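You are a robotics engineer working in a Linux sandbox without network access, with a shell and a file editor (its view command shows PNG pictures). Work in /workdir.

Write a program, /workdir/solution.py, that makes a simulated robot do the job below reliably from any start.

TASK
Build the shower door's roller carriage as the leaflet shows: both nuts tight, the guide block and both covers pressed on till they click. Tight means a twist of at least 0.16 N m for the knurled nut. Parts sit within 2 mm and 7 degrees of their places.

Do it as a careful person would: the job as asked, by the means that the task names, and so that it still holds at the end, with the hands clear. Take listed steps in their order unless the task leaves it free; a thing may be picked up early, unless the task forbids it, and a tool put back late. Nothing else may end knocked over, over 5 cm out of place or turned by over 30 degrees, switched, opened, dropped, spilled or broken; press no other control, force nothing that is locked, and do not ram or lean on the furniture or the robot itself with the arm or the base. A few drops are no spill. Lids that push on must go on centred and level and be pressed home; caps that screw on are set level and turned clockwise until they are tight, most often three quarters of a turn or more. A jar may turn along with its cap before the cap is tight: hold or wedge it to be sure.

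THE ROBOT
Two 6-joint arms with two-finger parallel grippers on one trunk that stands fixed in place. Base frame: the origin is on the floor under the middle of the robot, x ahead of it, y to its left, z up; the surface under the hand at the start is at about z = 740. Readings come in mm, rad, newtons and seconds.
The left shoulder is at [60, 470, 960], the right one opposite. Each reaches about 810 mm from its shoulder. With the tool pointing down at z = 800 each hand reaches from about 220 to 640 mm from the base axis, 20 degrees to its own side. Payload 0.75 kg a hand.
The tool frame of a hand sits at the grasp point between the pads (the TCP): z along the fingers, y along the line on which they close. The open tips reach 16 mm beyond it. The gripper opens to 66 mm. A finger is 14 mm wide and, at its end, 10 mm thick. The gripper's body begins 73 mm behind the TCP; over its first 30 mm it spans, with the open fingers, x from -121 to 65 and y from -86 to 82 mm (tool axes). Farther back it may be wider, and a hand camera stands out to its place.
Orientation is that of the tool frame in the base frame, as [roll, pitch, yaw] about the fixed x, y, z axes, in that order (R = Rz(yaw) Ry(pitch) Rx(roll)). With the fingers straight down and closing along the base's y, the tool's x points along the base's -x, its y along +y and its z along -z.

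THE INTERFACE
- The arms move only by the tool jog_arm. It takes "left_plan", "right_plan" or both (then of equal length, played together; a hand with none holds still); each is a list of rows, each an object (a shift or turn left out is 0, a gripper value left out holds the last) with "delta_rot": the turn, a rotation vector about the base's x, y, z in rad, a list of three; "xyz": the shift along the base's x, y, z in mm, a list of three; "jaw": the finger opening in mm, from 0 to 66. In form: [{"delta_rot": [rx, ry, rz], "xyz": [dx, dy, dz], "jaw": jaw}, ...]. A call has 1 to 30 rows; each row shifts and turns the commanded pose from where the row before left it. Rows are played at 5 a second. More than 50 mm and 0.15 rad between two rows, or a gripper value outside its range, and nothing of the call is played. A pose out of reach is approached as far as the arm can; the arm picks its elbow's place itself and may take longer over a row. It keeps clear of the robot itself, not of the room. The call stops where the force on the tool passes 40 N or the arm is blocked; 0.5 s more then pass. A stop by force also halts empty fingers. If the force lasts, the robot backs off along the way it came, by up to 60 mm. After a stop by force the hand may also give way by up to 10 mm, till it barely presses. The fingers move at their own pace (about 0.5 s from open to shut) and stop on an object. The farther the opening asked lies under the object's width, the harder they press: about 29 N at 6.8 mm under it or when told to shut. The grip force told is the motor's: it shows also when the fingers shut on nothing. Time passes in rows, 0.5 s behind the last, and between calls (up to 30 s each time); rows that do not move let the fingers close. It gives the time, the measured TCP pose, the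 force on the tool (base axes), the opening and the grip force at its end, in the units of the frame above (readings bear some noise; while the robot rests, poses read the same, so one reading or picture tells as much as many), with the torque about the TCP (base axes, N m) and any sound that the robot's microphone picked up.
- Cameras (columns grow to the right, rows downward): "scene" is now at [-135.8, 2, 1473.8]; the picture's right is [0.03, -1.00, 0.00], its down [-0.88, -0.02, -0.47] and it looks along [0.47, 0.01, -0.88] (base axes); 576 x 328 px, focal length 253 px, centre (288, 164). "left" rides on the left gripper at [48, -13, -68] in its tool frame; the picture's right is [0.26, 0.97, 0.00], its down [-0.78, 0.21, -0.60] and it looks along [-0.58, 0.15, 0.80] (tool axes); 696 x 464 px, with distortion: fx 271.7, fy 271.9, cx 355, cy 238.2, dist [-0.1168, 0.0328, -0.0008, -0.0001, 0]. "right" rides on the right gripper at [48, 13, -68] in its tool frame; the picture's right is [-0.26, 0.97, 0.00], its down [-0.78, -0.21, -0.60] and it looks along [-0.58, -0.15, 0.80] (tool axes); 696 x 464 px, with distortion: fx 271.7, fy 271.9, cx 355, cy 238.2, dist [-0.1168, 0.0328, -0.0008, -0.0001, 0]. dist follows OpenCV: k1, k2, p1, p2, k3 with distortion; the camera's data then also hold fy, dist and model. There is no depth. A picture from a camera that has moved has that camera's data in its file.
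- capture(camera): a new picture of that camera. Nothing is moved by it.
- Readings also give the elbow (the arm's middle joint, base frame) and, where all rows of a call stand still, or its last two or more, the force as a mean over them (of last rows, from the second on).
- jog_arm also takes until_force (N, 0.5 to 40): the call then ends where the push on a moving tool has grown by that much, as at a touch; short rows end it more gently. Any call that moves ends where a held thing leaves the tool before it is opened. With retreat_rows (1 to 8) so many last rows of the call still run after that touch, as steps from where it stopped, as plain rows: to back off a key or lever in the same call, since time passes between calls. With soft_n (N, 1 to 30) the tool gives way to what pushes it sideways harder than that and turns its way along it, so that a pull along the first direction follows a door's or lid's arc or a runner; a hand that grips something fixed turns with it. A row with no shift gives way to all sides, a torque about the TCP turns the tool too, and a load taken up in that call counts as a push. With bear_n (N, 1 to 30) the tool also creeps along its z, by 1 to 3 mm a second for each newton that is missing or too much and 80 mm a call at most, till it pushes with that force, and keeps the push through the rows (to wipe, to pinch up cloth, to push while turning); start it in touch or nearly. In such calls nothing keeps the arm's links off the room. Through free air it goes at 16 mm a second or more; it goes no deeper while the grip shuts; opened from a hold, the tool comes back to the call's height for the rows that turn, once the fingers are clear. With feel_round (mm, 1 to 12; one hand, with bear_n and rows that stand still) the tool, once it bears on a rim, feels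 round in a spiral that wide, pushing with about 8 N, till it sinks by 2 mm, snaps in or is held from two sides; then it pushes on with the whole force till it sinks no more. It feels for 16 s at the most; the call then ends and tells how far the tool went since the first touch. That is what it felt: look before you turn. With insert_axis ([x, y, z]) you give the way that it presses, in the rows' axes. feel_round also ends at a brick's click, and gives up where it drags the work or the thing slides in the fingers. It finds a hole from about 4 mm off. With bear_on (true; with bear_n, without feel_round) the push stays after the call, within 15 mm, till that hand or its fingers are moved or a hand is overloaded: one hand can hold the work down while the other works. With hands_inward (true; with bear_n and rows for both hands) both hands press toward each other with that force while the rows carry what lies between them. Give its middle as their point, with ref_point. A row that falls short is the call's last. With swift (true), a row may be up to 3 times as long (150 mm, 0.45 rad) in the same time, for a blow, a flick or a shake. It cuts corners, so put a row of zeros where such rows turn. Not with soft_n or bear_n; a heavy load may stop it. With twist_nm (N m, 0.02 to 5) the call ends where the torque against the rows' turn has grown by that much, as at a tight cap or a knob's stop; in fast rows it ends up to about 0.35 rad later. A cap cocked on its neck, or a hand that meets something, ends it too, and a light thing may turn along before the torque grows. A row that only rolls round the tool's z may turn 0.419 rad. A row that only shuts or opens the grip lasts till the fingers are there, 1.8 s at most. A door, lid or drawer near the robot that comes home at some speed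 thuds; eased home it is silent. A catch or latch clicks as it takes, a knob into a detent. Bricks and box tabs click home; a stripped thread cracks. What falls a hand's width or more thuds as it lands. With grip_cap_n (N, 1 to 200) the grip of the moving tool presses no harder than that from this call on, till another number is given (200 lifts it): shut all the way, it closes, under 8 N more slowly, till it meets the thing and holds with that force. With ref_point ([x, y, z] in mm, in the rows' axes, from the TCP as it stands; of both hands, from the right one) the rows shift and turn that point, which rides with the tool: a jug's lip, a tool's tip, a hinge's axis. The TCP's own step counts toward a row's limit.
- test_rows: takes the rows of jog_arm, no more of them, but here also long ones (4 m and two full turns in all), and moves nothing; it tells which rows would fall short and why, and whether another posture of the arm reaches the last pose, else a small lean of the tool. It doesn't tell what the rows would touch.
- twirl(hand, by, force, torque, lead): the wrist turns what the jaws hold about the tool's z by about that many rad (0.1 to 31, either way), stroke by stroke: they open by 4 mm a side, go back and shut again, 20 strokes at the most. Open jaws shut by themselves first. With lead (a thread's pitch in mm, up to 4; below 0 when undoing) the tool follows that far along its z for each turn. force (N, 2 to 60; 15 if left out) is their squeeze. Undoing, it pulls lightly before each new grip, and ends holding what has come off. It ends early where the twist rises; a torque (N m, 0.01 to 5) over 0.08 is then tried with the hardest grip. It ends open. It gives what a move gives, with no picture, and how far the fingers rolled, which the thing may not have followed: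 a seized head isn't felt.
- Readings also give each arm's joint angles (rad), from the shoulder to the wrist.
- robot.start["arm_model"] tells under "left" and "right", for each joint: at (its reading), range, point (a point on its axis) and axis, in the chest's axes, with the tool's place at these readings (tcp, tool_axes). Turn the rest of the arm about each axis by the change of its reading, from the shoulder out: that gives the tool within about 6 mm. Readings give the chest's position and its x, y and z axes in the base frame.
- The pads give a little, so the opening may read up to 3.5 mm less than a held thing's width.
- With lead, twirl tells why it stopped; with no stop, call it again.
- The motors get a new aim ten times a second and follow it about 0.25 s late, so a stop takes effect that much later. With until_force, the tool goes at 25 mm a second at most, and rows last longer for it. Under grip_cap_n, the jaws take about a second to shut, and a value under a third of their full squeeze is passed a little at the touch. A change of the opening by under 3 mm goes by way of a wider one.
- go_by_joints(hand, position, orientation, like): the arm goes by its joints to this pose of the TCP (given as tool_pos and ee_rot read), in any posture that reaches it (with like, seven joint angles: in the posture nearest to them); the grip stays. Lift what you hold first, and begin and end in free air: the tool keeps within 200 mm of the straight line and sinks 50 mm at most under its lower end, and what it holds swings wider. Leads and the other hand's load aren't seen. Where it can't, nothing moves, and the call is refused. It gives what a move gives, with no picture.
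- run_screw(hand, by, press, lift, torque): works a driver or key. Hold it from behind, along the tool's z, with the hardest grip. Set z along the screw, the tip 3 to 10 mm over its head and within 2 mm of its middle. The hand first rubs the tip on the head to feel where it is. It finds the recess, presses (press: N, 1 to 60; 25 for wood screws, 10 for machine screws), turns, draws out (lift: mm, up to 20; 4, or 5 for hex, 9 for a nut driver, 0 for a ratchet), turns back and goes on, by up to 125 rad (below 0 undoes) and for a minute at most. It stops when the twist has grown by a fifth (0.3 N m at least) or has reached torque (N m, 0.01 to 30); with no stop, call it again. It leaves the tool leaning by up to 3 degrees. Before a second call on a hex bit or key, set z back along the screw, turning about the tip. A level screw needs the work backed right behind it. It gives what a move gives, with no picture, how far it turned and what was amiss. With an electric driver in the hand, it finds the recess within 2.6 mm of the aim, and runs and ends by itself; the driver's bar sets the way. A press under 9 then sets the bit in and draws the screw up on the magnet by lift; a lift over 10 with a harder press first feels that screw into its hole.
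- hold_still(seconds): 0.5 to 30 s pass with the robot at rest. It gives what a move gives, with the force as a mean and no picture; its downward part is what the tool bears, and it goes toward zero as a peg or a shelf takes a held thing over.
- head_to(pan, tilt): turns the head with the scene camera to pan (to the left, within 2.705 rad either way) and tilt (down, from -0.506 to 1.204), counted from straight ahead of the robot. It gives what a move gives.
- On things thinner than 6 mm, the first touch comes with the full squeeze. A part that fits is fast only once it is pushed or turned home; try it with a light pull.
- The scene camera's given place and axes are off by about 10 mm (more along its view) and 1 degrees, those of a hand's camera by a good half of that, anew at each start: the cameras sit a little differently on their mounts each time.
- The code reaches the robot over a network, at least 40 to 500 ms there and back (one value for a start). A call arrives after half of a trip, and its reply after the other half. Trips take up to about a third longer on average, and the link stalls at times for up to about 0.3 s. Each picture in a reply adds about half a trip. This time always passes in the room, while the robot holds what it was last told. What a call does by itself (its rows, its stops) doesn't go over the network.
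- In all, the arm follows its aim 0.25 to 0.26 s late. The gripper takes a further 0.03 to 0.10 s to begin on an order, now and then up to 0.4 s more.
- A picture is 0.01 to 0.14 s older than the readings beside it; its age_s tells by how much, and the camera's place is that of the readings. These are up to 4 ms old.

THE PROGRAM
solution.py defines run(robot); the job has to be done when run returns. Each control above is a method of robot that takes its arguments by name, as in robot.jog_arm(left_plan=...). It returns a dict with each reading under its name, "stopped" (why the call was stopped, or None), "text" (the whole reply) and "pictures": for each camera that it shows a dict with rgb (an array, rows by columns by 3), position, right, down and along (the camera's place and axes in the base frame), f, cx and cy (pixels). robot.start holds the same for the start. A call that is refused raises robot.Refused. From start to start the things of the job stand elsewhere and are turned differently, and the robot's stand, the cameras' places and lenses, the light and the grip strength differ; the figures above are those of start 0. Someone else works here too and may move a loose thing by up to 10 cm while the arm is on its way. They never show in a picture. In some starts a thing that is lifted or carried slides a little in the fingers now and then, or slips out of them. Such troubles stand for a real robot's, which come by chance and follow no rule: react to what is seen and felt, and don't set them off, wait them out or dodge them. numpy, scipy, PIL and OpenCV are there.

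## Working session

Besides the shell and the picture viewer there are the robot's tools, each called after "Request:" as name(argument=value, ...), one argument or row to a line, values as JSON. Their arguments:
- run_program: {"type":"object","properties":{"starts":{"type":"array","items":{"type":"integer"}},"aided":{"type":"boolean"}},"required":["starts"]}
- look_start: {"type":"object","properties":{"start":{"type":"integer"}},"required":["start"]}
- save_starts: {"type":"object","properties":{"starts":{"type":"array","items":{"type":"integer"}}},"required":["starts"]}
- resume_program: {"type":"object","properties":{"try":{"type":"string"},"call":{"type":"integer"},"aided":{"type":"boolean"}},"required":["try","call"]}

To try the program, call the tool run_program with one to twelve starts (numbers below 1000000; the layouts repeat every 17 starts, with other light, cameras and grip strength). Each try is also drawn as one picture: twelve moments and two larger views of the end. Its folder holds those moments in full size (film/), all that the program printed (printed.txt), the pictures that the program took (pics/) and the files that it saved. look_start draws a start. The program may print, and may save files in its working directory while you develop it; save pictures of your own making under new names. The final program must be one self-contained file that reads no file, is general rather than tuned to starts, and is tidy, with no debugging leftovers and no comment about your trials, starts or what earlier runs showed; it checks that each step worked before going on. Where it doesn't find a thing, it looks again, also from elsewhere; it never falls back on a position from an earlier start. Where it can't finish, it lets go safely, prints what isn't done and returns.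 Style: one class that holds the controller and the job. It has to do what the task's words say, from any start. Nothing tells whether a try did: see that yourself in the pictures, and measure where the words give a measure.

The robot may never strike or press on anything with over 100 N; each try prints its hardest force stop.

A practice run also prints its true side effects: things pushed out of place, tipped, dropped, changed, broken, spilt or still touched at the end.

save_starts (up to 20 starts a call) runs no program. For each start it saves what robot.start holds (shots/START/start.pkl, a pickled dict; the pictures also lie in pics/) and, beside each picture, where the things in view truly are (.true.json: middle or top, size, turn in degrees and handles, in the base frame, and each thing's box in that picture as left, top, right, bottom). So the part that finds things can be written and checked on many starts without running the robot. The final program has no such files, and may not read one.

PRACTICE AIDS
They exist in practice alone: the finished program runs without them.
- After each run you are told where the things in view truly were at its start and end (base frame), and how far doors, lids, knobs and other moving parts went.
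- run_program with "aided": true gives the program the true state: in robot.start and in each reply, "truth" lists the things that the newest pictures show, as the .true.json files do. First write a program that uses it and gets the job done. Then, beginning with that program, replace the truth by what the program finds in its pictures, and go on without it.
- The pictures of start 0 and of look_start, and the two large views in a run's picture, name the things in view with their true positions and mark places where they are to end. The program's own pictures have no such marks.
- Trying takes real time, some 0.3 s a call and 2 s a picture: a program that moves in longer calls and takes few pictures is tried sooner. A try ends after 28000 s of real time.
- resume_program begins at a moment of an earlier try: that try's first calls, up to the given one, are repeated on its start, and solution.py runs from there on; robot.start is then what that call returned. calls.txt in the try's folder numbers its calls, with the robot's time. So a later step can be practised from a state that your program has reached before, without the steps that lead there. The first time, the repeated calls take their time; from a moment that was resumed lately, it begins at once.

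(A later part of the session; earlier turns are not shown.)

```bash
cd /workdir/dev; cat p1_geom.py
```

```text
"""Builds the shower door's roller carriage with two soft arms and their hand cameras.

Lengths are in mm and angles in rad. A pose is a 4 x 4 matrix. The arms are calibrated
against the plate and the parts, and every grasp and fit is measured anew from close by.
"""
from functools import lru_cache
from itertools import islice, product
from types import SimpleNamespace

import cv2
import numpy as np
from scipy.spatial.transform import Rotation

TABLE = 740.0
WORK_AREA = ((140.0, 720.0), (-520.0, 520.0))
# Where a hand looks at its half of the table: x, y and lean.
SURVEY = ((290.0, 320.0, -0.2), (385.0, 320.0, 0.0), (505.0, 320.0, 0.22),
          (505.0, 110.0, 0.22), (385.0, 100.0, 0.0), (290.0, 100.0, -0.2))
CRUISE = 830.0
LEANS = (0.0, 0.12, 0.24, 0.36, 0.48, 0.6, 0.72, 0.84, -0.24, -0.36, -0.48, -0.6, -0.66)
HANDS = ("left", "right")
UP = np.array([0.0, 0.0, 1.0])

# The arms, and the front, underside and top of the slab they stand on.
SLAB_FRONT, SLAB_LOW, SLAB_TOP = 180.0, 770.0, 834.0
SHOULDER = {"left": np.array([60.0, 470.0, 960.0]), "right": np.array([60.0, -470.0, 960.0])}
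UPPER_ARM = np.array([60.0, 0.0, 300.0])
FOREARM = 300.0
WRIST_TO_TCP = 199.8
REACH = 597.0
CAMERA_AT = np.array([47.5, 12.5, -68.0])
CAMERA_TURN = np.radians([14.85, 36.65])
STIFFNESS = np.array([75.0, 100.0, 150.0, 10.0, 12.0, 3.0])
# How far a joint's command leads the joint against friction, and on average against weight.
FRICTION = np.array([0.003, 0.020, 0.007, 0.003, 0.004, 0.004])
SAG = np.array([-0.001, -0.022, -0.005, 0.0, 0.001, -0.001])
JOINT_STEP = np.array([0.0006, 0.0012, 0.0015, 0.002, 0.002, 0.005])

# How far off the arm's model may be: joint zeros, the arm's stand, the camera's shift and turn.
MODEL_DOUBT = np.array([0.02, 0.02, 0.025, 0.05, 0.05, 0.05] + [3.0] * 3 + [0.4] * 3 + [0.004] * 3)

# A finger in the tool frame, with y counted from its pad.
OPEN = 66.0
TIP = 16.0
PAD_MIDDLE = 3.0
FINGER_EDGES = np.array([[14.17, 14.19, -12.0], [8.98, 0.3, 16.44], [-0.97, -0.07, 15.56],
                         [-23.33, 6.17, -45.0]])
FINGER_HULLS = (
    np.array([[9.7, -0.6, 17.0], [-1.6, -0.6, 16.3], [15.3, 14.8, -11.5], [18.0, 21.0, -25.0],
              [-28.0, 6.0, -55.0], [-36.0, 9.0, -72.0], [20.0, 25.0, -60.0], [24.0, 3.0, -40.0]]),
    np.array([[17.0, 18.0, -21.0], [20.0, 30.0, -26.0], [22.0, 36.0, -34.0], [20.0, 42.0, -52.0],
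              [-12.0, 52.0, -72.0], [-30.0, 9.0, -72.0], [22.0, 5.0, -32.0], [15.0, 5.0, -60.0]]))

FINGER_END = np.array([(x, y, z) for x in (-5.0, 10.0) for y, z in ((0.0, 16.0), (8.0, 16.0), (13.0, -5.0))])
BODY = np.array([(x, y, z) for x, wide, z in ((-121.0, 25.0, -89.0), (-90.0, 25.0, -89.0), (-60.0, 30.0, -80.0),
                                              (-28.0, 86.0, -73.0), (28.0, 86.0, -73.0), (48.0, 30.0, -60.0),
                                              (66.0, 30.0, -70.0))
                 for y in np.linspace(-wide, wide, 7)])

# The parts: radius and height; how many flat sides they have; how high above their foot the
# fingertips end; the foot's height where it meets its post and where it is home; how far it
# may be turned to and fro there; two rings (radii) on the top whose colours tell it from the
# others; and the circles (radius, height) and walls (radius, from, to) that show as edges.
PARTS = {
    "plate": SimpleNamespace(radius=29.0, height=10.0, sides=2, tips=2.5),
    "block": SimpleNamespace(
        radius=11.0, height=26.0, sides=4, tips=12.0, mouth=22.0, seat=10.0, wiggle=0.05,
        band=(1.0, 8.0), core=(0.0, 3.0), circles=[], walls=[]),
    "ring": SimpleNamespace(
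        radius=9.6, height=10.0, sides=0, tips=2.2, mouth=56.0, seat=10.0, wiggle=0.25,
        band=(6.7, 8.6), core=(0.0, 4.0),
        circles=[(9.7, 10.0), (5.5, 10.0), (9.7, 0.0)], walls=[(9.7, 0.0, 10.0)]),
    "bearing": SimpleNamespace(
        radius=14.5, height=14.0, sides=0, tips=3.5, mouth=56.0, seat=20.0, wiggle=0.25,
        band=(10.2, 11.2), core=(6.8, 8.0),
        circles=[(14.35, 14.0), (12.25, 14.0), (9.05, 14.0), (5.67, 14.0)], walls=[(14.5, 0.0, 14.0)]),
    "wheel": SimpleNamespace(
        radius=27.8, height=18.0, sides=0, tips=1.8, mouth=34.0, seat=18.0, wiggle=0.25,
        band=(14.0, 25.0), core=(0.0, 10.0), circles=[(27.8, 18.0), (12.0, 18.0)], walls=[]),
    "nut": SimpleNamespace(
        radius=13.5, height=14.0, sides=0, tips=4.5, mouth=56.0, seat=34.0, wiggle=0.25,
        band=(6.0, 12.0), core=(0.0, 2.5), circles=[(13.5, 14.0), (4.03, 14.0)], walls=[(13.5, 4.0, 14.0)]),
    "cover": SimpleNamespace(
        radius=17.5, height=21.0, sides=0, tips=9.0, mouth=48.0, seat=38.5, wiggle=0.0,
        band=(2.0, 14.0), core=(0.0, 3.0), circles=[(16.35, 20.0)], walls=[(17.5, 0.0, 19.0)]),
}
# What more shows of a round part that has toppled: its drums (radius, from, to) and circles.
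UNDERSIDES = {
    "ring": ([(9.7, 0.0, 10.0)], [(5.5, 0.0)]),
    "bearing": ([(14.35, 0.0, 14.0)], [(14.35, 0.0), (12.25, 0.0), (9.05, 0.0), (5.67, 0.0)]),
    "wheel": ([(27.8, 0.0, 3.8), (23.5, 3.8, 14.2), (27.8, 14.2, 18.0)],
              [(27.8, 14.2), (27.8, 3.8), (27.8, 0.2), (15.4, 0.0)]),
    "nut": ([(8.9, 0.0, 4.0), (13.5, 4.0, 14.0)], [(13.5, 4.0), (8.9, 4.0), (8.9, 0.0), (4.6, 0.0)]),
    "cover": ([(17.5, 0.0, 19.0)], [(17.5, 0.0), (15.3, 0.4)]),
}
STEPS = ("block", "ring", "bearing", "wheel", "nut", "cover")
REVERSIBLE = ("ring", "bearing")
SNAPPING = ("block", "cover")
# What the sightings of a loose part must add up to for it to count as found, and what a close
# study from three sides counts.
FOUND, STUDIED = 0.35, 100.0

# The nut: where its thread takes, the pitch, the fingertips' height and the wrist's angles in a
# stroke, and the twist (N m, with the joint's friction) of a nut that runs, is tight, or very tight.
THREAD_TOP, PITCH = 42.0, 1.25
STROKE_TIPS, STROKE = 41.5, (-2.75, 2.2)
TWIST_RUNNING, TWIST_TIGHT, TWIST_FIRM = 0.14, 0.22, 0.33

# The plate, in a frame under its middle with x along its length.
PLATE_HALF = (85.0, 29.0)
PLATE_TOP = 10.0
AXLES = ((-52.0, 0.0), (52.0, 0.0))
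SHANK_TOP, AXLE_TOP = 34.0, 56.0
PEG, PEG_TOP = (0.0, -16.9), 22.0

# The leaflet: half its width, its height, and how far it leans back.
LEAFLET_HALF, LEAFLET_TOP, LEAFLET_LEAN = 210.0, 265.0, 0.47


# ---------------------------------------------------------------- poses and kinematics

def extent(kind):
    """The radius of the circle round a part."""
    return PARTS[kind].radius * (np.sqrt(2) if PARTS[kind].sides else 1.0)


def places_for(kind):
    return (PEG,) if kind == "block" else AXLES


def pose_of(position=(0.0, 0.0, 0.0), rotation=None):
    pose = np.eye(4)
    pose[:3, 3] = position
    if rotation is not None:
        pose[:3, :3] = rotation
    return pose


def turn(vector):
    return Rotation.from_rotvec(vector).as_matrix()


def rot_y(angle):
    c, s = np.cos(angle), np.sin(angle)
    return np.array([[c, 0.0, s], [0.0, 1.0, 0.0], [-s, 0.0, c]])


def rot_z(angle):
    c, s = np.cos(angle), np.sin(angle)
    return np.array([[c, -s, 0.0], [s, c, 0.0], [0.0, 0.0, 1.0]])


def wrap(angle, period=2 * np.pi):
    return (angle + period / 2) % period - period / 2


def heading(vector):
    return np.arctan2(vector[1], vector[0])


def distance(pose, other):
    """How far two poses lie apart on the table."""
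    return np.linalg.norm(pose[:2, 3] - other[:2, 3])


def raised(pose, height):
    return nudged(pose, height * UP)


def level(pose, height=TABLE):
    """The pose set upright at this height."""
    return pose_of((*pose[:2, 3], height), rot_z(heading(pose[:, 0])))


def apply(pose, points):
    return np.asarray(points, float) @ pose[:3, :3].T + pose[:3, 3]


def nudged(pose, step):
    """The pose shifted by step[:3] and turned about its own origin by step[3:], if given."""
    rotation = pose[:3, :3] if len(step) == 3 else turn(step[3:]) @ pose[:3, :3]
    return pose_of(pose[:3, 3] + step[:3], rotation)


def drawn_back(tool, height):
    """The tool's pose drawn back along its fingers until it is this much higher."""
    return nudged(tool, tool[:3, 2] * height / tool[2, 2])


def difference(pose, origin):
    """The step that nudges origin to pose."""
    rotation = Rotation.from_matrix(pose[:3, :3] @ origin[:3, :3].T)
    return np.r_[pose[:3, 3] - origin[:3, 3], rotation.as_rotvec()]


def pointing_down(yaw, lean=0.0):
    """Tool axes with the camera facing along yaw and the fingers leaning the same way."""
    return rot_z(yaw) @ rot_y(np.pi - lean)


def forward(hand, q):
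    upper = rot_z(q[0]) @ rot_y(q[1])
    fore = upper @ rot_y(q[2])
    tool = fore @ rot_z(q[3]) @ rot_y(q[4]) @ rot_z(q[5])
    reach = upper @ UPPER_ARM + FOREARM * fore[:, 2] + WRIST_TO_TCP * tool[:, 2]
    return pose_of(SHOULDER[hand] + reach, tool)


def wrist_of(hand, pose):
    return pose[:3, 3] - WRIST_TO_TCP * pose[:3, 2] - SHOULDER[hand]


def inverse(hand, pose):
    wrist = wrist_of(hand, pose)
    upper, kink = np.linalg.norm(UPPER_ARM), np.arctan2(UPPER_ARM[0], UPPER_ARM[2])
    cosine = (wrist @ wrist - upper ** 2 - FOREARM ** 2) / (2 * upper * FOREARM)
    bend = np.arccos(np.clip(cosine, -1.0, 1.0))
    lift = (np.arctan2(np.hypot(*wrist[:2]), wrist[2])
            - np.arctan2(FOREARM * np.sin(bend), upper + FOREARM * np.cos(bend)))
    rest = (rot_z(heading(wrist)) @ rot_y(lift + bend)).T @ pose[:3, :3]
    return np.array([heading(wrist), lift - kink, bend + kink, heading(rest[:, 2]),
                     np.arccos(rest[2, 2]), np.arctan2(rest[2, 1], -rest[2, 0])])


def jacobian(hand, q):
    here = forward(hand, q)
    return np.column_stack([difference(forward(hand, q + step), here) / 1e-5
                            for step in 1e-5 * np.eye(6)])


def drawn_mount(hand):
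    """Where the hand's camera is meant to sit in the tool frame."""
    side = -1 if hand == "left" else 1
    axes = rot_z(np.pi / 2 + side * CAMERA_TURN[0]) @ turn((-CAMERA_TURN[1], 0.0, 0.0))
    return pose_of(CAMERA_AT * (1, side, 1), axes)


def gap_for(kind):
    """How far the fingers open to go round a part."""
    return min(OPEN, 2 * PARTS[kind].radius + 16.0)


def grasp_pose(kind, pose, yaw, lean):
    """The tool's pose when it holds a part that stands at this pose."""
    axes = pointing_down(yaw, lean)
    tips = PARTS[kind].tips + 5.0 * abs(np.sin(lean))
    return pose_of(pose[:3, 3] + tips * UP - axes @ (PAD_MIDDLE, 0.0, TIP), axes)


def between_pads(pose):
    """A part's pose in the tool frame once the pads have centred it and squared it up."""
    up = pose[:3, 2] * (1, 0, 1) / np.hypot(pose[0, 2], pose[2, 2])
    axes = np.column_stack([np.cross((0.0, 1.0, 0.0), up), (0.0, 1.0, 0.0), up])
    return pose_of(pose[:3, 3] * (1, 0, 1), axes)


def off_slab(points):
    """The least gap between these points and the slab."""
    return np.max([points[:, 0] - SLAB_FRONT, SLAB_LOW - points[:, 2], points[:, 2] - SLAB_TOP], axis=0).min()


def postures(kind):
    """The ways in which a part can rest on the table, each a quarter turn from the one before."""
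    return (kind, f"lying {kind}", f"upturned {kind}")[:2 if kind in REVERSIBLE else 3]


def upright_kind(posture):
    return posture.split()[-1]


def toppled(posture):
    """A toppled part, described like an upright one; lie is the part's own pose in that frame."""
    part, lying = PARTS[upright_kind(posture)], posture.startswith("lying")
    height = 2 * part.radius if lying else part.height
    lie = raised(pose_of(rotation=rot_y(np.pi / 2 if lying else np.pi)), height / 2)
    return SimpleNamespace(radius=part.radius, height=height, sides=2 if lying else part.sides,
                           tips=max(2.2, height / 2 - 9.0), lie=lie @ pose_of(-part.height / 2 * UP))


PARTS.update({posture: toppled(posture) for kind in STEPS for posture in postures(kind)[1:]})


def best(options):
    """The option with the highest score, or None."""
    return max(filter(None, options), key=lambda option: option.score, default=None)
```

```bash
cd /workdir/dev; cat p2_vision.py
```

```text
# ---------------------------------------------------------------- pictures

def project(view, points):
    local = (np.asarray(points) - view.pose[:3, 3]) @ view.pose[:3, :3]
    depth = np.maximum(local[..., 2], 1.0)
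    x, y = local[..., 0] / depth, local[..., 1] / depth
    k1, k2, p1, p2, k3 = view.dist
    r = x * x + y * y
    gain = 1 + r * (k1 + r * (k2 + r * k3))
    bent = np.stack([x * gain + 2 * p1 * x * y + p2 * (r + 2 * x * x),
                     y * gain + p1 * (r + 2 * y * y) + 2 * p2 * x * y], -1)
    return np.clip(bent * view.focal + view.centre, -5000.0, 5000.0)


def sample(image, pixels):
    grid = np.asarray(pixels, np.float32)
    rows = grid.reshape(-1, grid.shape[-2], 2)
    values = cv2.remap(image, rows[..., 0], rows[..., 1], cv2.INTER_LINEAR)
    return values.reshape(grid.shape[:-1] + image.shape[2:])


def shows(view, points):
    """Which points lie in the picture and not behind the fingers or what they hold."""
    return sample(view.free, project(view, points)) > 0.99


def mask_out(view, corners):
    """Marks the convex body with these corners as hiding what lies behind it."""
    share = np.linspace(0.0, 1.0, 5)[:, None, None, None]
    points = (corners[:, None] * share + corners[None] * (1 - share)).reshape(-1, 3)
    cv2.fillConvexPoly(view.free, cv2.convexHull(np.round(project(view, points)).astype(np.int32)), 0.0)


def mask_cylinder(view, foot, radius, height):
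    mask_out(view, apply(foot, np.vstack([circle((0, 0), radius, z, 12)[:, :3] for z in (-1.0, height)])))


def finger_points(points, opening, side):
    return (points + (0.0, opening / 2, 0.0)) * (1, side, 1)


@lru_cache
def hand_points(opening):
    """Points all over the fingers and the hand's body, in the tool frame."""
    share = np.linspace(0.0, 0.5, 4)[:, None, None, None]
    finger = np.vstack([(hull[:, None] * share + hull[None] * (1 - share)).reshape(-1, 3)
                        for hull in FINGER_HULLS + (FINGER_END,)])
    finger = np.unique(finger.round(), axis=0)
    return np.vstack([finger_points(finger, opening, -1), finger_points(finger, opening, 1), BODY])


def line(start, end, count, margin=0.12):
    """Points on a straight edge, each row a position and a tangent."""
    start, run = np.array(start, float), np.subtract(end, start)
    share = np.linspace(margin, 1 - margin, count)[:, None]
    return np.hstack([start + share * run, np.tile(run / np.linalg.norm(run), (count, 1))])


def circle(middle, radius, height, count=None):
    angle = np.linspace(0, 2 * np.pi, count or int(12 + 1.5 * radius), endpoint=False)
    c, s = np.cos(angle), np.sin(angle)
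    return np.column_stack([middle[0] + radius * c, middle[1] + radius * s, height + 0 * c,
                            -s, c, 0 * c])


def wall(middle, radius, low, high, eye):
    """The two outlines of an upright cylinder as seen from eye."""
    to_eye = eye[:2] - middle
    spread = np.arccos(min(1.0, radius / np.linalg.norm(to_eye)))
    feet = [middle + radius * rot_z(heading(to_eye) + side * spread)[:2, 0] for side in (-1, 1)]
    count = int(2 + (high - low) / 4)
    return np.vstack([line((*foot, low), (*foot, high), count) for foot in feet])


def rectangle(middle, half_x, half_y, height, spacing):
    corners = np.array([(-1, -1), (1, -1), (1, 1), (-1, 1), (-1, -1)]) * (half_x, half_y) + middle
    lengths = np.linalg.norm(np.diff(corners, axis=0), axis=1)
    return np.vstack([line((*a, height), (*b, height), int(2 + length / spacing), min(0.25, 2.5 / length))
                      for a, b, length in zip(corners, corners[1:], lengths)])


def square_walls(middle, half, low, high, eye):
    """The two outlines of an upright square post as seen from eye, and its near foot."""
    corners = np.array([(-1, -1), (1, -1), (1, 1), (-1, 1)]) * half + middle
    bearing = wrap(heading((corners - eye[:2]).T) - heading(middle - eye[:2]))
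    edges = [line((*corners[i], low), (*corners[i], high), int(2 + (high - low) / 4))
             for i in (bearing.argmin(), bearing.argmax())]
    edges += [line((*a, low), (*b, low), int(2 + half / 2)) for a, b in zip(corners, np.roll(corners, 1, 0))
              if (eye[:2] - (a + b) / 2) @ (a + b - 2 * middle) > 0]
    return np.vstack(edges)


def unhidden(edges, solids, eye):
    """Drops the edge points that upright cylinders (middle, radius, from, to) hide from eye."""
    ray = eye - edges[:, :3]
    keep = np.ones(len(edges), bool)
    for middle, radius, low, high in solids:
        first, last = np.sort((np.array([[low + 0.3], [high - 0.3]]) - edges[:, 2]) / (ray[:, 2] + 1e-9), axis=0)
        first = np.maximum(first, 0.0)
        off = edges[:, :2] - middle
        nearest = -(off * ray[:, :2]).sum(1) / ((ray[:, :2] ** 2).sum(1) + 1e-9)
        nearest = np.minimum(np.maximum(nearest, first), last)
        keep &= (last < first) | (np.linalg.norm(off + nearest[:, None] * ray[:, :2], axis=1) > radius - 0.3)
    return edges[keep]


def part_shape(kind, eye, middle=(0.0, 0.0), foot=0.0):
    """The edges and the solids of a part."""
    part, middle = PARTS[kind], np.array(middle)
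    top = foot + part.height
    if kind == "block":
        edges = [rectangle(middle, part.radius - 0.3, part.radius - 0.3, top - 0.3, 3.0),
                 square_walls(middle, part.radius - 0.3, foot + 0.3, top, eye)]
        return edges, [(middle, part.radius, foot, top - 0.5)]
    edges = [circle(middle, radius, foot + height) for radius, height in part.circles]
    edges += [wall(middle, radius, foot + low, foot + high, eye) for radius, low, high in part.walls]
    top = foot + part.circles[0][1]
    if kind == "wheel":
        return edges, [(middle, part.radius, foot, top - 4.0)]
    return edges, [(middle, part.radius, foot, top)]


def block_edges(eye):
    """The edges of the block and of its socket that show from eye, wherever that is."""
    block = PARTS["block"]
    half, middle = np.array([block.radius, block.radius, block.height / 2]) - 0.3, block.height / 2 * UP
    edges = [rectangle(np.zeros(2), 4.3, 4.3, 0.0, 2.0)] if eye[2] < 0.0 else []
    for along, sides in product(np.eye(3), product((-1, 1), repeat=2)):
        out = np.insert(np.array(sides, float), along.argmax(), 0.0)
        if np.any(out * (eye - middle) > half):
            edges.append(line(middle + (out - along) * half, middle + (out + along) * half, 9))
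    return np.vstack(edges)


def round_edges(kind, eye):
    """The edges of a round part that show from eye, wherever that is."""
    (drums, circles), middle = UNDERSIDES[kind], np.zeros(2)
    edges = [circle(middle, *each) for each in PARTS[kind].circles + circles]
    edges += [wall(middle, *drum, eye) for drum in drums]
    return unhidden(np.vstack(edges), [(middle, *drum) for drum in drums], eye)


def whole_outline(posture):
    """The outline of a part with all that may show of it in this posture."""
    kind = upright_kind(posture)
    lie = np.eye(4) if posture == kind else PARTS[posture].lie

    def outline(eye):
        eye = apply(np.linalg.inv(lie), eye)
        edges = block_edges(eye) if kind == "block" else round_edges(kind, eye)
        return np.hstack([apply(lie, edges[:, :3]), edges[:, 3:] @ lie[:3, :3].T])
    return outline


def part_outline(posture):
    """The outline of a part, with only its clearest edges if it is upright."""
    def outline(eye):
        edges, solids = part_shape(posture, eye)
        return unhidden(np.vstack(edges), solids, eye)
    return outline if posture in STEPS else whole_outline(posture)


def peg_outline(eye):
    return np.vstack([rectangle(np.array(PEG), 2.65, 2.65, PEG_TOP, 4.0),
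                      square_walls(np.array(PEG), 3.87, PLATE_TOP, PEG_TOP - 2.0, eye)])


def plate_outline(fitted=(), peg=True):
    """The outline of the plate with the fitted parts, given as (kind, middle, foot)."""
    def outline(eye):
        edges = [rectangle(np.zeros(2), PLATE_HALF[0] - 1.3, PLATE_HALF[1] - 1.3, PLATE_TOP, 6.0)]
        edges += [peg_outline(eye)] if peg else []
        solids = []
        for axle in np.array(AXLES):
            edges += [wall(axle, 4.75, PLATE_TOP, SHANK_TOP, eye), circle(axle, 4.75, PLATE_TOP),
                      circle(axle, 4.75, SHANK_TOP), wall(axle, 3.75, SHANK_TOP + 4.0, AXLE_TOP, eye),
                      circle(axle, 2.8, AXLE_TOP)]
            solids += [(axle, 4.75, PLATE_TOP, SHANK_TOP), (axle, 3.75, SHANK_TOP, AXLE_TOP)]
        for kind, middle, foot in fitted:
            more_edges, more_solids = part_shape(kind, eye, middle, foot)
            edges, solids = edges + more_edges, solids + more_solids
        return unhidden(np.vstack(edges), solids, eye)
    return outline


def finger_outline(opening):
    pieces = []
    for side in (-1, 1):
        corners = finger_points(FINGER_EDGES, opening, side)
        for start, end, count in zip(corners, corners[1:], (14, 8, 20)):
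            pieces.append(line(start, end, count) * (1, 1, 1, -side, -side, -side))
    return np.vstack(pieces)


def edge_normals(view, points, tangents):
    pixels = project(view, points)
    along = project(view, points + 0.05 * tangents) - pixels
    along /= np.linalg.norm(along, axis=1, keepdims=True) + 1e-12
    return pixels, along[:, ::-1] * (1, -1)


def find_edges(view, pixels, normals, span, rising=False):
    """Offset along each normal of the strongest edge within span pixels, and its strength."""
    steps = np.arange(-span - 0.5, span + 0.51, 0.5)
    across = pixels[:, None] + normals[:, None] * steps[:, None]
    along = normals[:, None, ::-1] * (-1, 1)
    profile = sum(sample(view.image, across + k * along) for k in (-1, 0, 1)) / 3
    slope, steps = profile[:, 2:] - profile[:, :-2], steps[1:-1]
    slope = slope.mean(-1) if rising else np.linalg.norm(slope, axis=-1)
    peak = np.argmax(slope * (1 - 0.4 * (steps / span) ** 2), axis=1)
    inner = np.clip(peak, 1, len(steps) - 2)
    a, b, c = (slope[np.arange(len(peak)), inner + k] for k in (-1, 0, 1))
    offset = steps[inner] + 0.5 * np.clip(0.5 * (a - c) / np.minimum(a - 2 * b + c, -1e-6), -1, 1)
    return offset, np.where(peak == inner, b, 0.0)


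def fit_outline(view, outline, guess, doubt, spans=(4, 2.5, 1.5, 1.5), start=None, rising=False):
    """Fits a thing's pose to the edges in a picture, given a guess and its six standard errors.

    Gives the pose, what the picture tells about it (information matrix), the share of the
    outline that is in view, and the share of that which lies on an edge.
    """
    pose = guess if start is None else start
    prior = np.diag(1 / np.square(doubt))
    for span in spans:
        edges = outline(apply(np.linalg.inv(pose), view.pose[:3, 3]))
        seen = shows(view, apply(pose, edges[:, :3]))
        if seen.sum() < 8:
            return SimpleNamespace(pose=pose, information=np.zeros((6, 6)), seen=0.0, match=0.0, points=0)
        local = edges[seen, :3]
        pixels, normals = edge_normals(view, apply(pose, local), edges[seen, 3:] @ pose[:3, :3].T)
        offset, strength = find_edges(view, pixels, normals, span, rising)
        found = pixels + normals * offset[:, None]
        trust = np.clip((strength - 4.0) / 8.0, 0.0, 1.0) / 0.4 ** 2
        for scale in (span / 2, span / 3, span / 4):
            points = apply(pose, local)
            pixels = project(view, points)
            miss = ((found - pixels) * normals).sum(1)
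            slope = np.column_stack([((project(view, points + 0.01 * axis) - pixels) * normals).sum(1)
                                     for axis in np.eye(3)]) / 0.01
            slope = np.hstack([slope, np.cross(points - pose[:3, 3], slope)])
            weighted = slope.T * trust / (1 + (miss / scale) ** 2)
            information = weighted @ slope
            pull = weighted @ miss - prior @ difference(pose, guess)
            pose = nudged(pose, np.linalg.solve(information + prior, pull))
    match = np.mean((np.abs(miss) < 0.9) & (strength > 8.0))
    return SimpleNamespace(pose=pose, information=information, seen=seen.mean(), match=match, points=seen.sum())


def shift_scores(view, edges, pose, shifts, rising=False):
    """For each shift of a thing, how strong the edges are that its outline then lies on."""
    points = apply(pose, edges[:, :3])
    _, normals = edge_normals(view, points, edges[:, 3:] @ pose[:3, :3].T)
    soft = cv2.GaussianBlur(np.sqrt(view.image), (0, 0), 1.5 if rising else 0.8)
    normals *= 3.0 if rising else 1.2
    scores = []
    for batch in np.array_split(shifts, 1 + len(shifts) // 4000):
        pixels = project(view, points + batch[:, None])
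        step = sample(soft, pixels + normals) - sample(soft, pixels - normals)
        step = step.mean(-1) if rising else np.linalg.norm(step, axis=-1)
        free = sample(view.free, pixels) > 0.99
        scores.append((np.clip(step, -3.0, 3.0) * free).sum(1) / (free.sum(1) + 0.2 * len(points)))
    return np.concatenate(scores)


def grid(*axes):
    return np.stack(np.meshgrid(*axes, indexing="ij"), -1)


def top_view(view, height, step, radius=330.0):
    """The table around the camera as seen from straight above: colours, what shows, places."""
    axes = [np.arange(max(low, min(at, high) - radius), min(high, max(at, low) + radius), step)
            for (low, high), at in zip(WORK_AREA, view.pose[:2, 3])]
    places = grid(*axes, [TABLE + height])[:, :, 0]
    pixels = project(view, places)
    near = np.linalg.norm(places[..., :2] - view.pose[:2, 3], axis=-1) < radius
    return sample(view.image, pixels), near & (sample(view.free, pixels) > 0.99), places


def warmth(colours):
    return np.log((colours[..., 0] + 6.0) / (colours[..., 2] + 6.0))


def wood_colour(view):
    """The typical colour of the table top in this picture."""
    colours = view.image[view.free > 0.99][::7]
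    return np.median(colours[warmth(colours) >= np.percentile(warmth(colours), 50)], axis=0)


def greyness(view, colours):
    return np.clip((warmth(view.wood) - warmth(colours) - 0.1) / 0.2, 0.0, 1.0)


def share_in(image, area):
    """The mean of an image over this area, laid around each pixel."""
    return cv2.filter2D(np.float32(image), -1, np.float32(area / area.sum()), borderType=cv2.BORDER_CONSTANT)


def find_plate(view):
    """Rough poses of the plate, up to half a turn: the best grey rectangles on the wood."""
    step = 2.5
    colours, valid, places = top_view(view, PLATE_TOP, step)
    grey, lit = greyness(view, colours), colours.mean(-1) > 0.35 * view.wood.mean()
    plate_like, wood_like = (grey * lit - 0.4) * valid, (0.4 - np.maximum(grey, ~lit)) * valid
    spots = grid(*[np.arange(-46, 47) * step] * 2)
    yaws, scores = np.arange(0.0, np.pi, 0.1), []
    for yaw in yaws:
        outside = (np.abs(spots @ rot_z(yaw)[:2, :2]) - PLATE_HALF).max(-1)
        scores.append(share_in(plate_like, outside < 0) + share_in(wood_like, (outside > 2) & (outside < 16)))
    chosen = np.argmax(scores, axis=0)
    return [pose_of((*places[index][:2], TABLE), rot_z(yaws[chosen[index]]))
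            for index in peaks(np.max(scores, axis=0), 0.3, 21)[:3]]


def find_leaflet(views):
    """The middle of the leaflet's lower edge, with x pointing to behind it."""
    step = 4.0
    places = grid(np.arange(400.0, 900.0, step), np.arange(-600.0, 600.0, step), [TABLE])[:, :, 0]
    seen = [shows(view, places) / np.linalg.norm(places - view.pose[:3, 3], axis=-1) ** 2 for view in views]
    grey = sum(weight * (greyness(view, sample(view.image, project(view, places))) - 0.4)
               for view, weight in zip(views, seen)) / (sum(seen) + 1e-9)
    spots = grid(*[np.arange(-65, 66) * step] * 2)
    yaws, scores = np.arange(-0.6, 0.61, 0.03), []
    for yaw in yaws:
        behind, along = np.moveaxis(spots @ rot_z(yaw)[:2, :2], -1, 0)
        outside, near = np.maximum(-behind, np.abs(along) - LEAFLET_HALF), behind < 24.0
        scores.append(share_in(grey, near & (outside < 0)) - share_in(grey, near & (outside > 0) & (outside < 30)))
    yaw, *index = np.unravel_index(np.argmax(scores), np.shape(scores))
    return pose_of(places[tuple(index)], rot_z(yaws[yaw]))


def roundness(colours, valid, radii):
    """For each radius, a map of how well a circle around each pixel lies on edges."""
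    soft = cv2.GaussianBlur(colours, (0, 0), 0.7)
    gx, gy = cv2.Sobel(soft, -1, 0, 1) / 8, cv2.Sobel(soft, -1, 1, 0) / 8
    weight = cv2.erode(np.float32(valid), np.ones((5, 5))) / ((gx * gx + gy * gy).sum(-1) + 6.0 ** 2)
    straight, diagonal = (gx * gx - gy * gy).sum(-1) * weight, 2 * (gx * gy).sum(-1) * weight
    maps = {}
    for radius in radii:
        x, y = np.moveaxis(grid(*[np.arange(-int(radius) - 4, int(radius) + 5)] * 2), -1, 0)
        out = np.hypot(x, y) + 1e-9
        band = np.exp(-0.5 * (out - radius) ** 2)
        band /= band.sum() * out ** 2
        maps[radius] = (cv2.filter2D(straight, -1, np.float32(band * (x * x - y * y)))
                        + cv2.filter2D(diagonal, -1, np.float32(band * 2 * x * y)))
    return maps


def peaks(score, least, apart):
    """Indices of the local maxima above least, best first."""
    highest = cv2.dilate(score, np.ones((apart, apart)))
    found = np.argwhere((score >= highest) & (score > least))
    return [tuple(i) for i in found[np.argsort(-score[tuple(found.T)])]]


def tint(view, pose, inner, outer, height):
    """Lightness, warmth and redness of a level ring on a thing, relative to the wood."""
    points = apply(pose, np.vstack([circle((0, 0), radius, height, 24)[:, :3]
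                                    for radius in np.linspace(inner, outer, 3)]))
    seen = shows(view, points)
    if seen.sum() < 10:
        return np.full(3, np.nan)
    r, g, b = np.log((sample(view.image, project(view, points[seen])) + 6.0) / (view.wood + 6.0)).T
    return np.median([(r + g + b) / 3, r - b, r - g], axis=1)


def looks_like(view, kind, pose):
    """Whether the colours on the top of a thing at this pose are those of this kind of part."""
    part = PARTS[kind]
    light, warm, red = tint(view, pose, *part.band, part.height)
    core_light, core_warm, core_red = tint(view, pose, *part.core, part.height)
    if kind == "nut":
        return (core_light < min(-0.4, light - 0.35) and core_warm > 0.1
                and not looks_like(view, "bearing", pose))
    return {"block": warm < -0.45 and red < -0.3,
            "ring": light < -0.15 and warm < 0.2 and red > -0.3,
            "bearing": red > core_red + 0.09 and core_light > -0.6,
            "wheel": light > 0.05 and warm < -0.15 and core_light < light - 0.25,
            "cover": max(warm, core_warm) < 0.0 and max(warm + red, core_warm + core_red) < -0.12 and red > -0.3}[kind]


def on_wood(view, pose, radius):
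    light, warm, red = tint(view, pose, radius + 10.0, radius + 20.0, 0.0)
    return -1.0 < light < 0.45 and abs(warm) < 0.25 and abs(red) < 0.15


def best_shift(views, outline, guesses, reach):
    """The one of these poses, shifted by up to reach, at which an outline best lies on edges."""
    steps = np.arange(-reach, reach + 0.1, 0.8)
    shifts = grid(steps, steps, [0.0]).reshape(-1, 3)
    scores = np.array([sum(shift_scores(view, outline(apply(np.linalg.inv(guess), view.pose[:3, 3])), guess, shifts)
                           for view in views) for guess in guesses])
    guess, shift = np.unravel_index(scores.argmax(), scores.shape)
    return nudged(guesses[guess], shifts[shift])


def height_on_post(view, kind, post):
    """How high a part's foot is on the post that stands at this pose; None if it does not show there."""
    outline, heights = part_outline(kind), np.arange(PARTS[kind].seat - 4.0, AXLE_TOP + 4.0, 0.4)
    edges = outline(apply(np.linalg.inv(raised(post, heights[0])), view.pose[:3, 3]))
    scores = shift_scores(view, edges, post, heights[:, None] * UP)
    doubt = (0.3, 0.3, 2.0, 0.002, 0.002, 0.002)
    fit = fit_outline(view, outline, raised(post, heights[scores.argmax()]), doubt, (2.5, 2, 1.5))
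    return fit.pose[2, 3] - post[2, 3] if fit.seen > 0.5 and fit.match > 0.53 and scores.max() > 1.2 else None


def fit_part(view, kind, guess, reach, sink=1.0):
    """Fits an upright part that stands up to reach from the guess."""
    outline = part_outline(kind)
    guess = best_shift([view], outline, [guess], reach)
    doubt = (3.0, 3.0, sink, 0.002, 0.002, 0.15 if PARTS[kind].sides else 0.002)
    return fit_outline(view, outline, guess, doubt, spans=(2.5, 2, 1.5, 1.5))


def find_parts(view):
    """The loose parts in a picture, best first, each as a fit with its kind."""
    height = 14.0
    colours, valid, places = top_view(view, height, 1.0)
    maps = roundness(colours, valid, {PARTS[kind].circles[0][0] for kind in STEPS if PARTS[kind].circles})
    relative = np.log((colours + 6.0) / (view.wood + 6.0))
    teal = np.float32(valid & (relative[..., 0] - relative[..., 1] < -0.3))
    eye, found = view.pose[:3, 3], []
    for kind in STEPS:
        part = PARTS[kind]
        score = maps[part.circles[0][0]] if part.circles else cv2.GaussianBlur(teal, (0, 0), 8.0)
        for index in peaks(score, 0.2, 21)[:8]:
            top = eye + (places[index] - eye) * (eye[2] - TABLE - part.height) / (eye[2] - TABLE - height)
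            yaws, reach = ([0.0], 3.2) if part.circles else (np.arange(6) * np.pi / 12, 12.0)
            fit = max((fit_part(view, kind, pose_of((*top[:2], TABLE), rot_z(yaw)), reach) for yaw in yaws),
                      key=lambda fit: fit.match)
            if (fit.seen > 0.7 and fit.match > 0.5 and looks_like(view, kind, fit.pose)
                    and on_wood(view, fit.pose, part.radius)):
                fit.kind = kind
                found.append(fit)
    found.sort(key=lambda fit: -fit.match - 0.02 * PARTS[fit.kind].radius)
    return [fit for i, fit in enumerate(found)
            if all(distance(fit.pose, better.pose) > 22.0 for better in found[:i])]


def find_things(view):
    """Rough poses of whatever stands out from the wood by its edges."""
    colours, valid, places = top_view(view, 12.0, 1.5, 240.0)
    soft = cv2.GaussianBlur(np.log(colours + 20.0), (0, 0), 0.8)
    slope = np.sqrt((cv2.Sobel(soft, -1, 0, 1) ** 2 + cv2.Sobel(soft, -1, 1, 0) ** 2).sum(-1)) / 8
    edgy = np.clip((slope - 0.03) / 0.05, 0.0, 1.0) * cv2.erode(np.float32(valid), np.ones((5, 5)))
    return [level(pose_of(places[index])) for index in peaks(cv2.GaussianBlur(edgy, (0, 0), 7.0), 0.35, 21)]


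def fit_postures(views, choice, spot):
    """Fits parts in these postures, turned all ways, to what several views show near a spot."""
    for posture in choice:
        outline, sides = whole_outline(posture), PARTS[posture].sides
        doubt = (1.0, 1.0, 0.03, 0.002, 0.002, 0.1 if sides else 0.002)
        for yaw in np.arange({0: 1, 2: 24, 4: 6}[sides]) * np.pi / 12:
            guess = best_shift(views, outline, [spot @ pose_of(rotation=rot_z(yaw))], 9.0 + PARTS[posture].radius / 2)
            fits = [fit_outline(view, outline, guess, doubt, (2.5, 1.5, 1.5)) for view in views]
            points = sum(fit.points for fit in fits) + 1.0
            match = sum(fit.match * fit.points for fit in fits) / points
            pose = level(max(fits, key=lambda fit: fit.match * fit.seen).pose, spot[2, 3])
            yield SimpleNamespace(kind=posture, pose=pose, match=match, score=(match - 0.4) * points)
```

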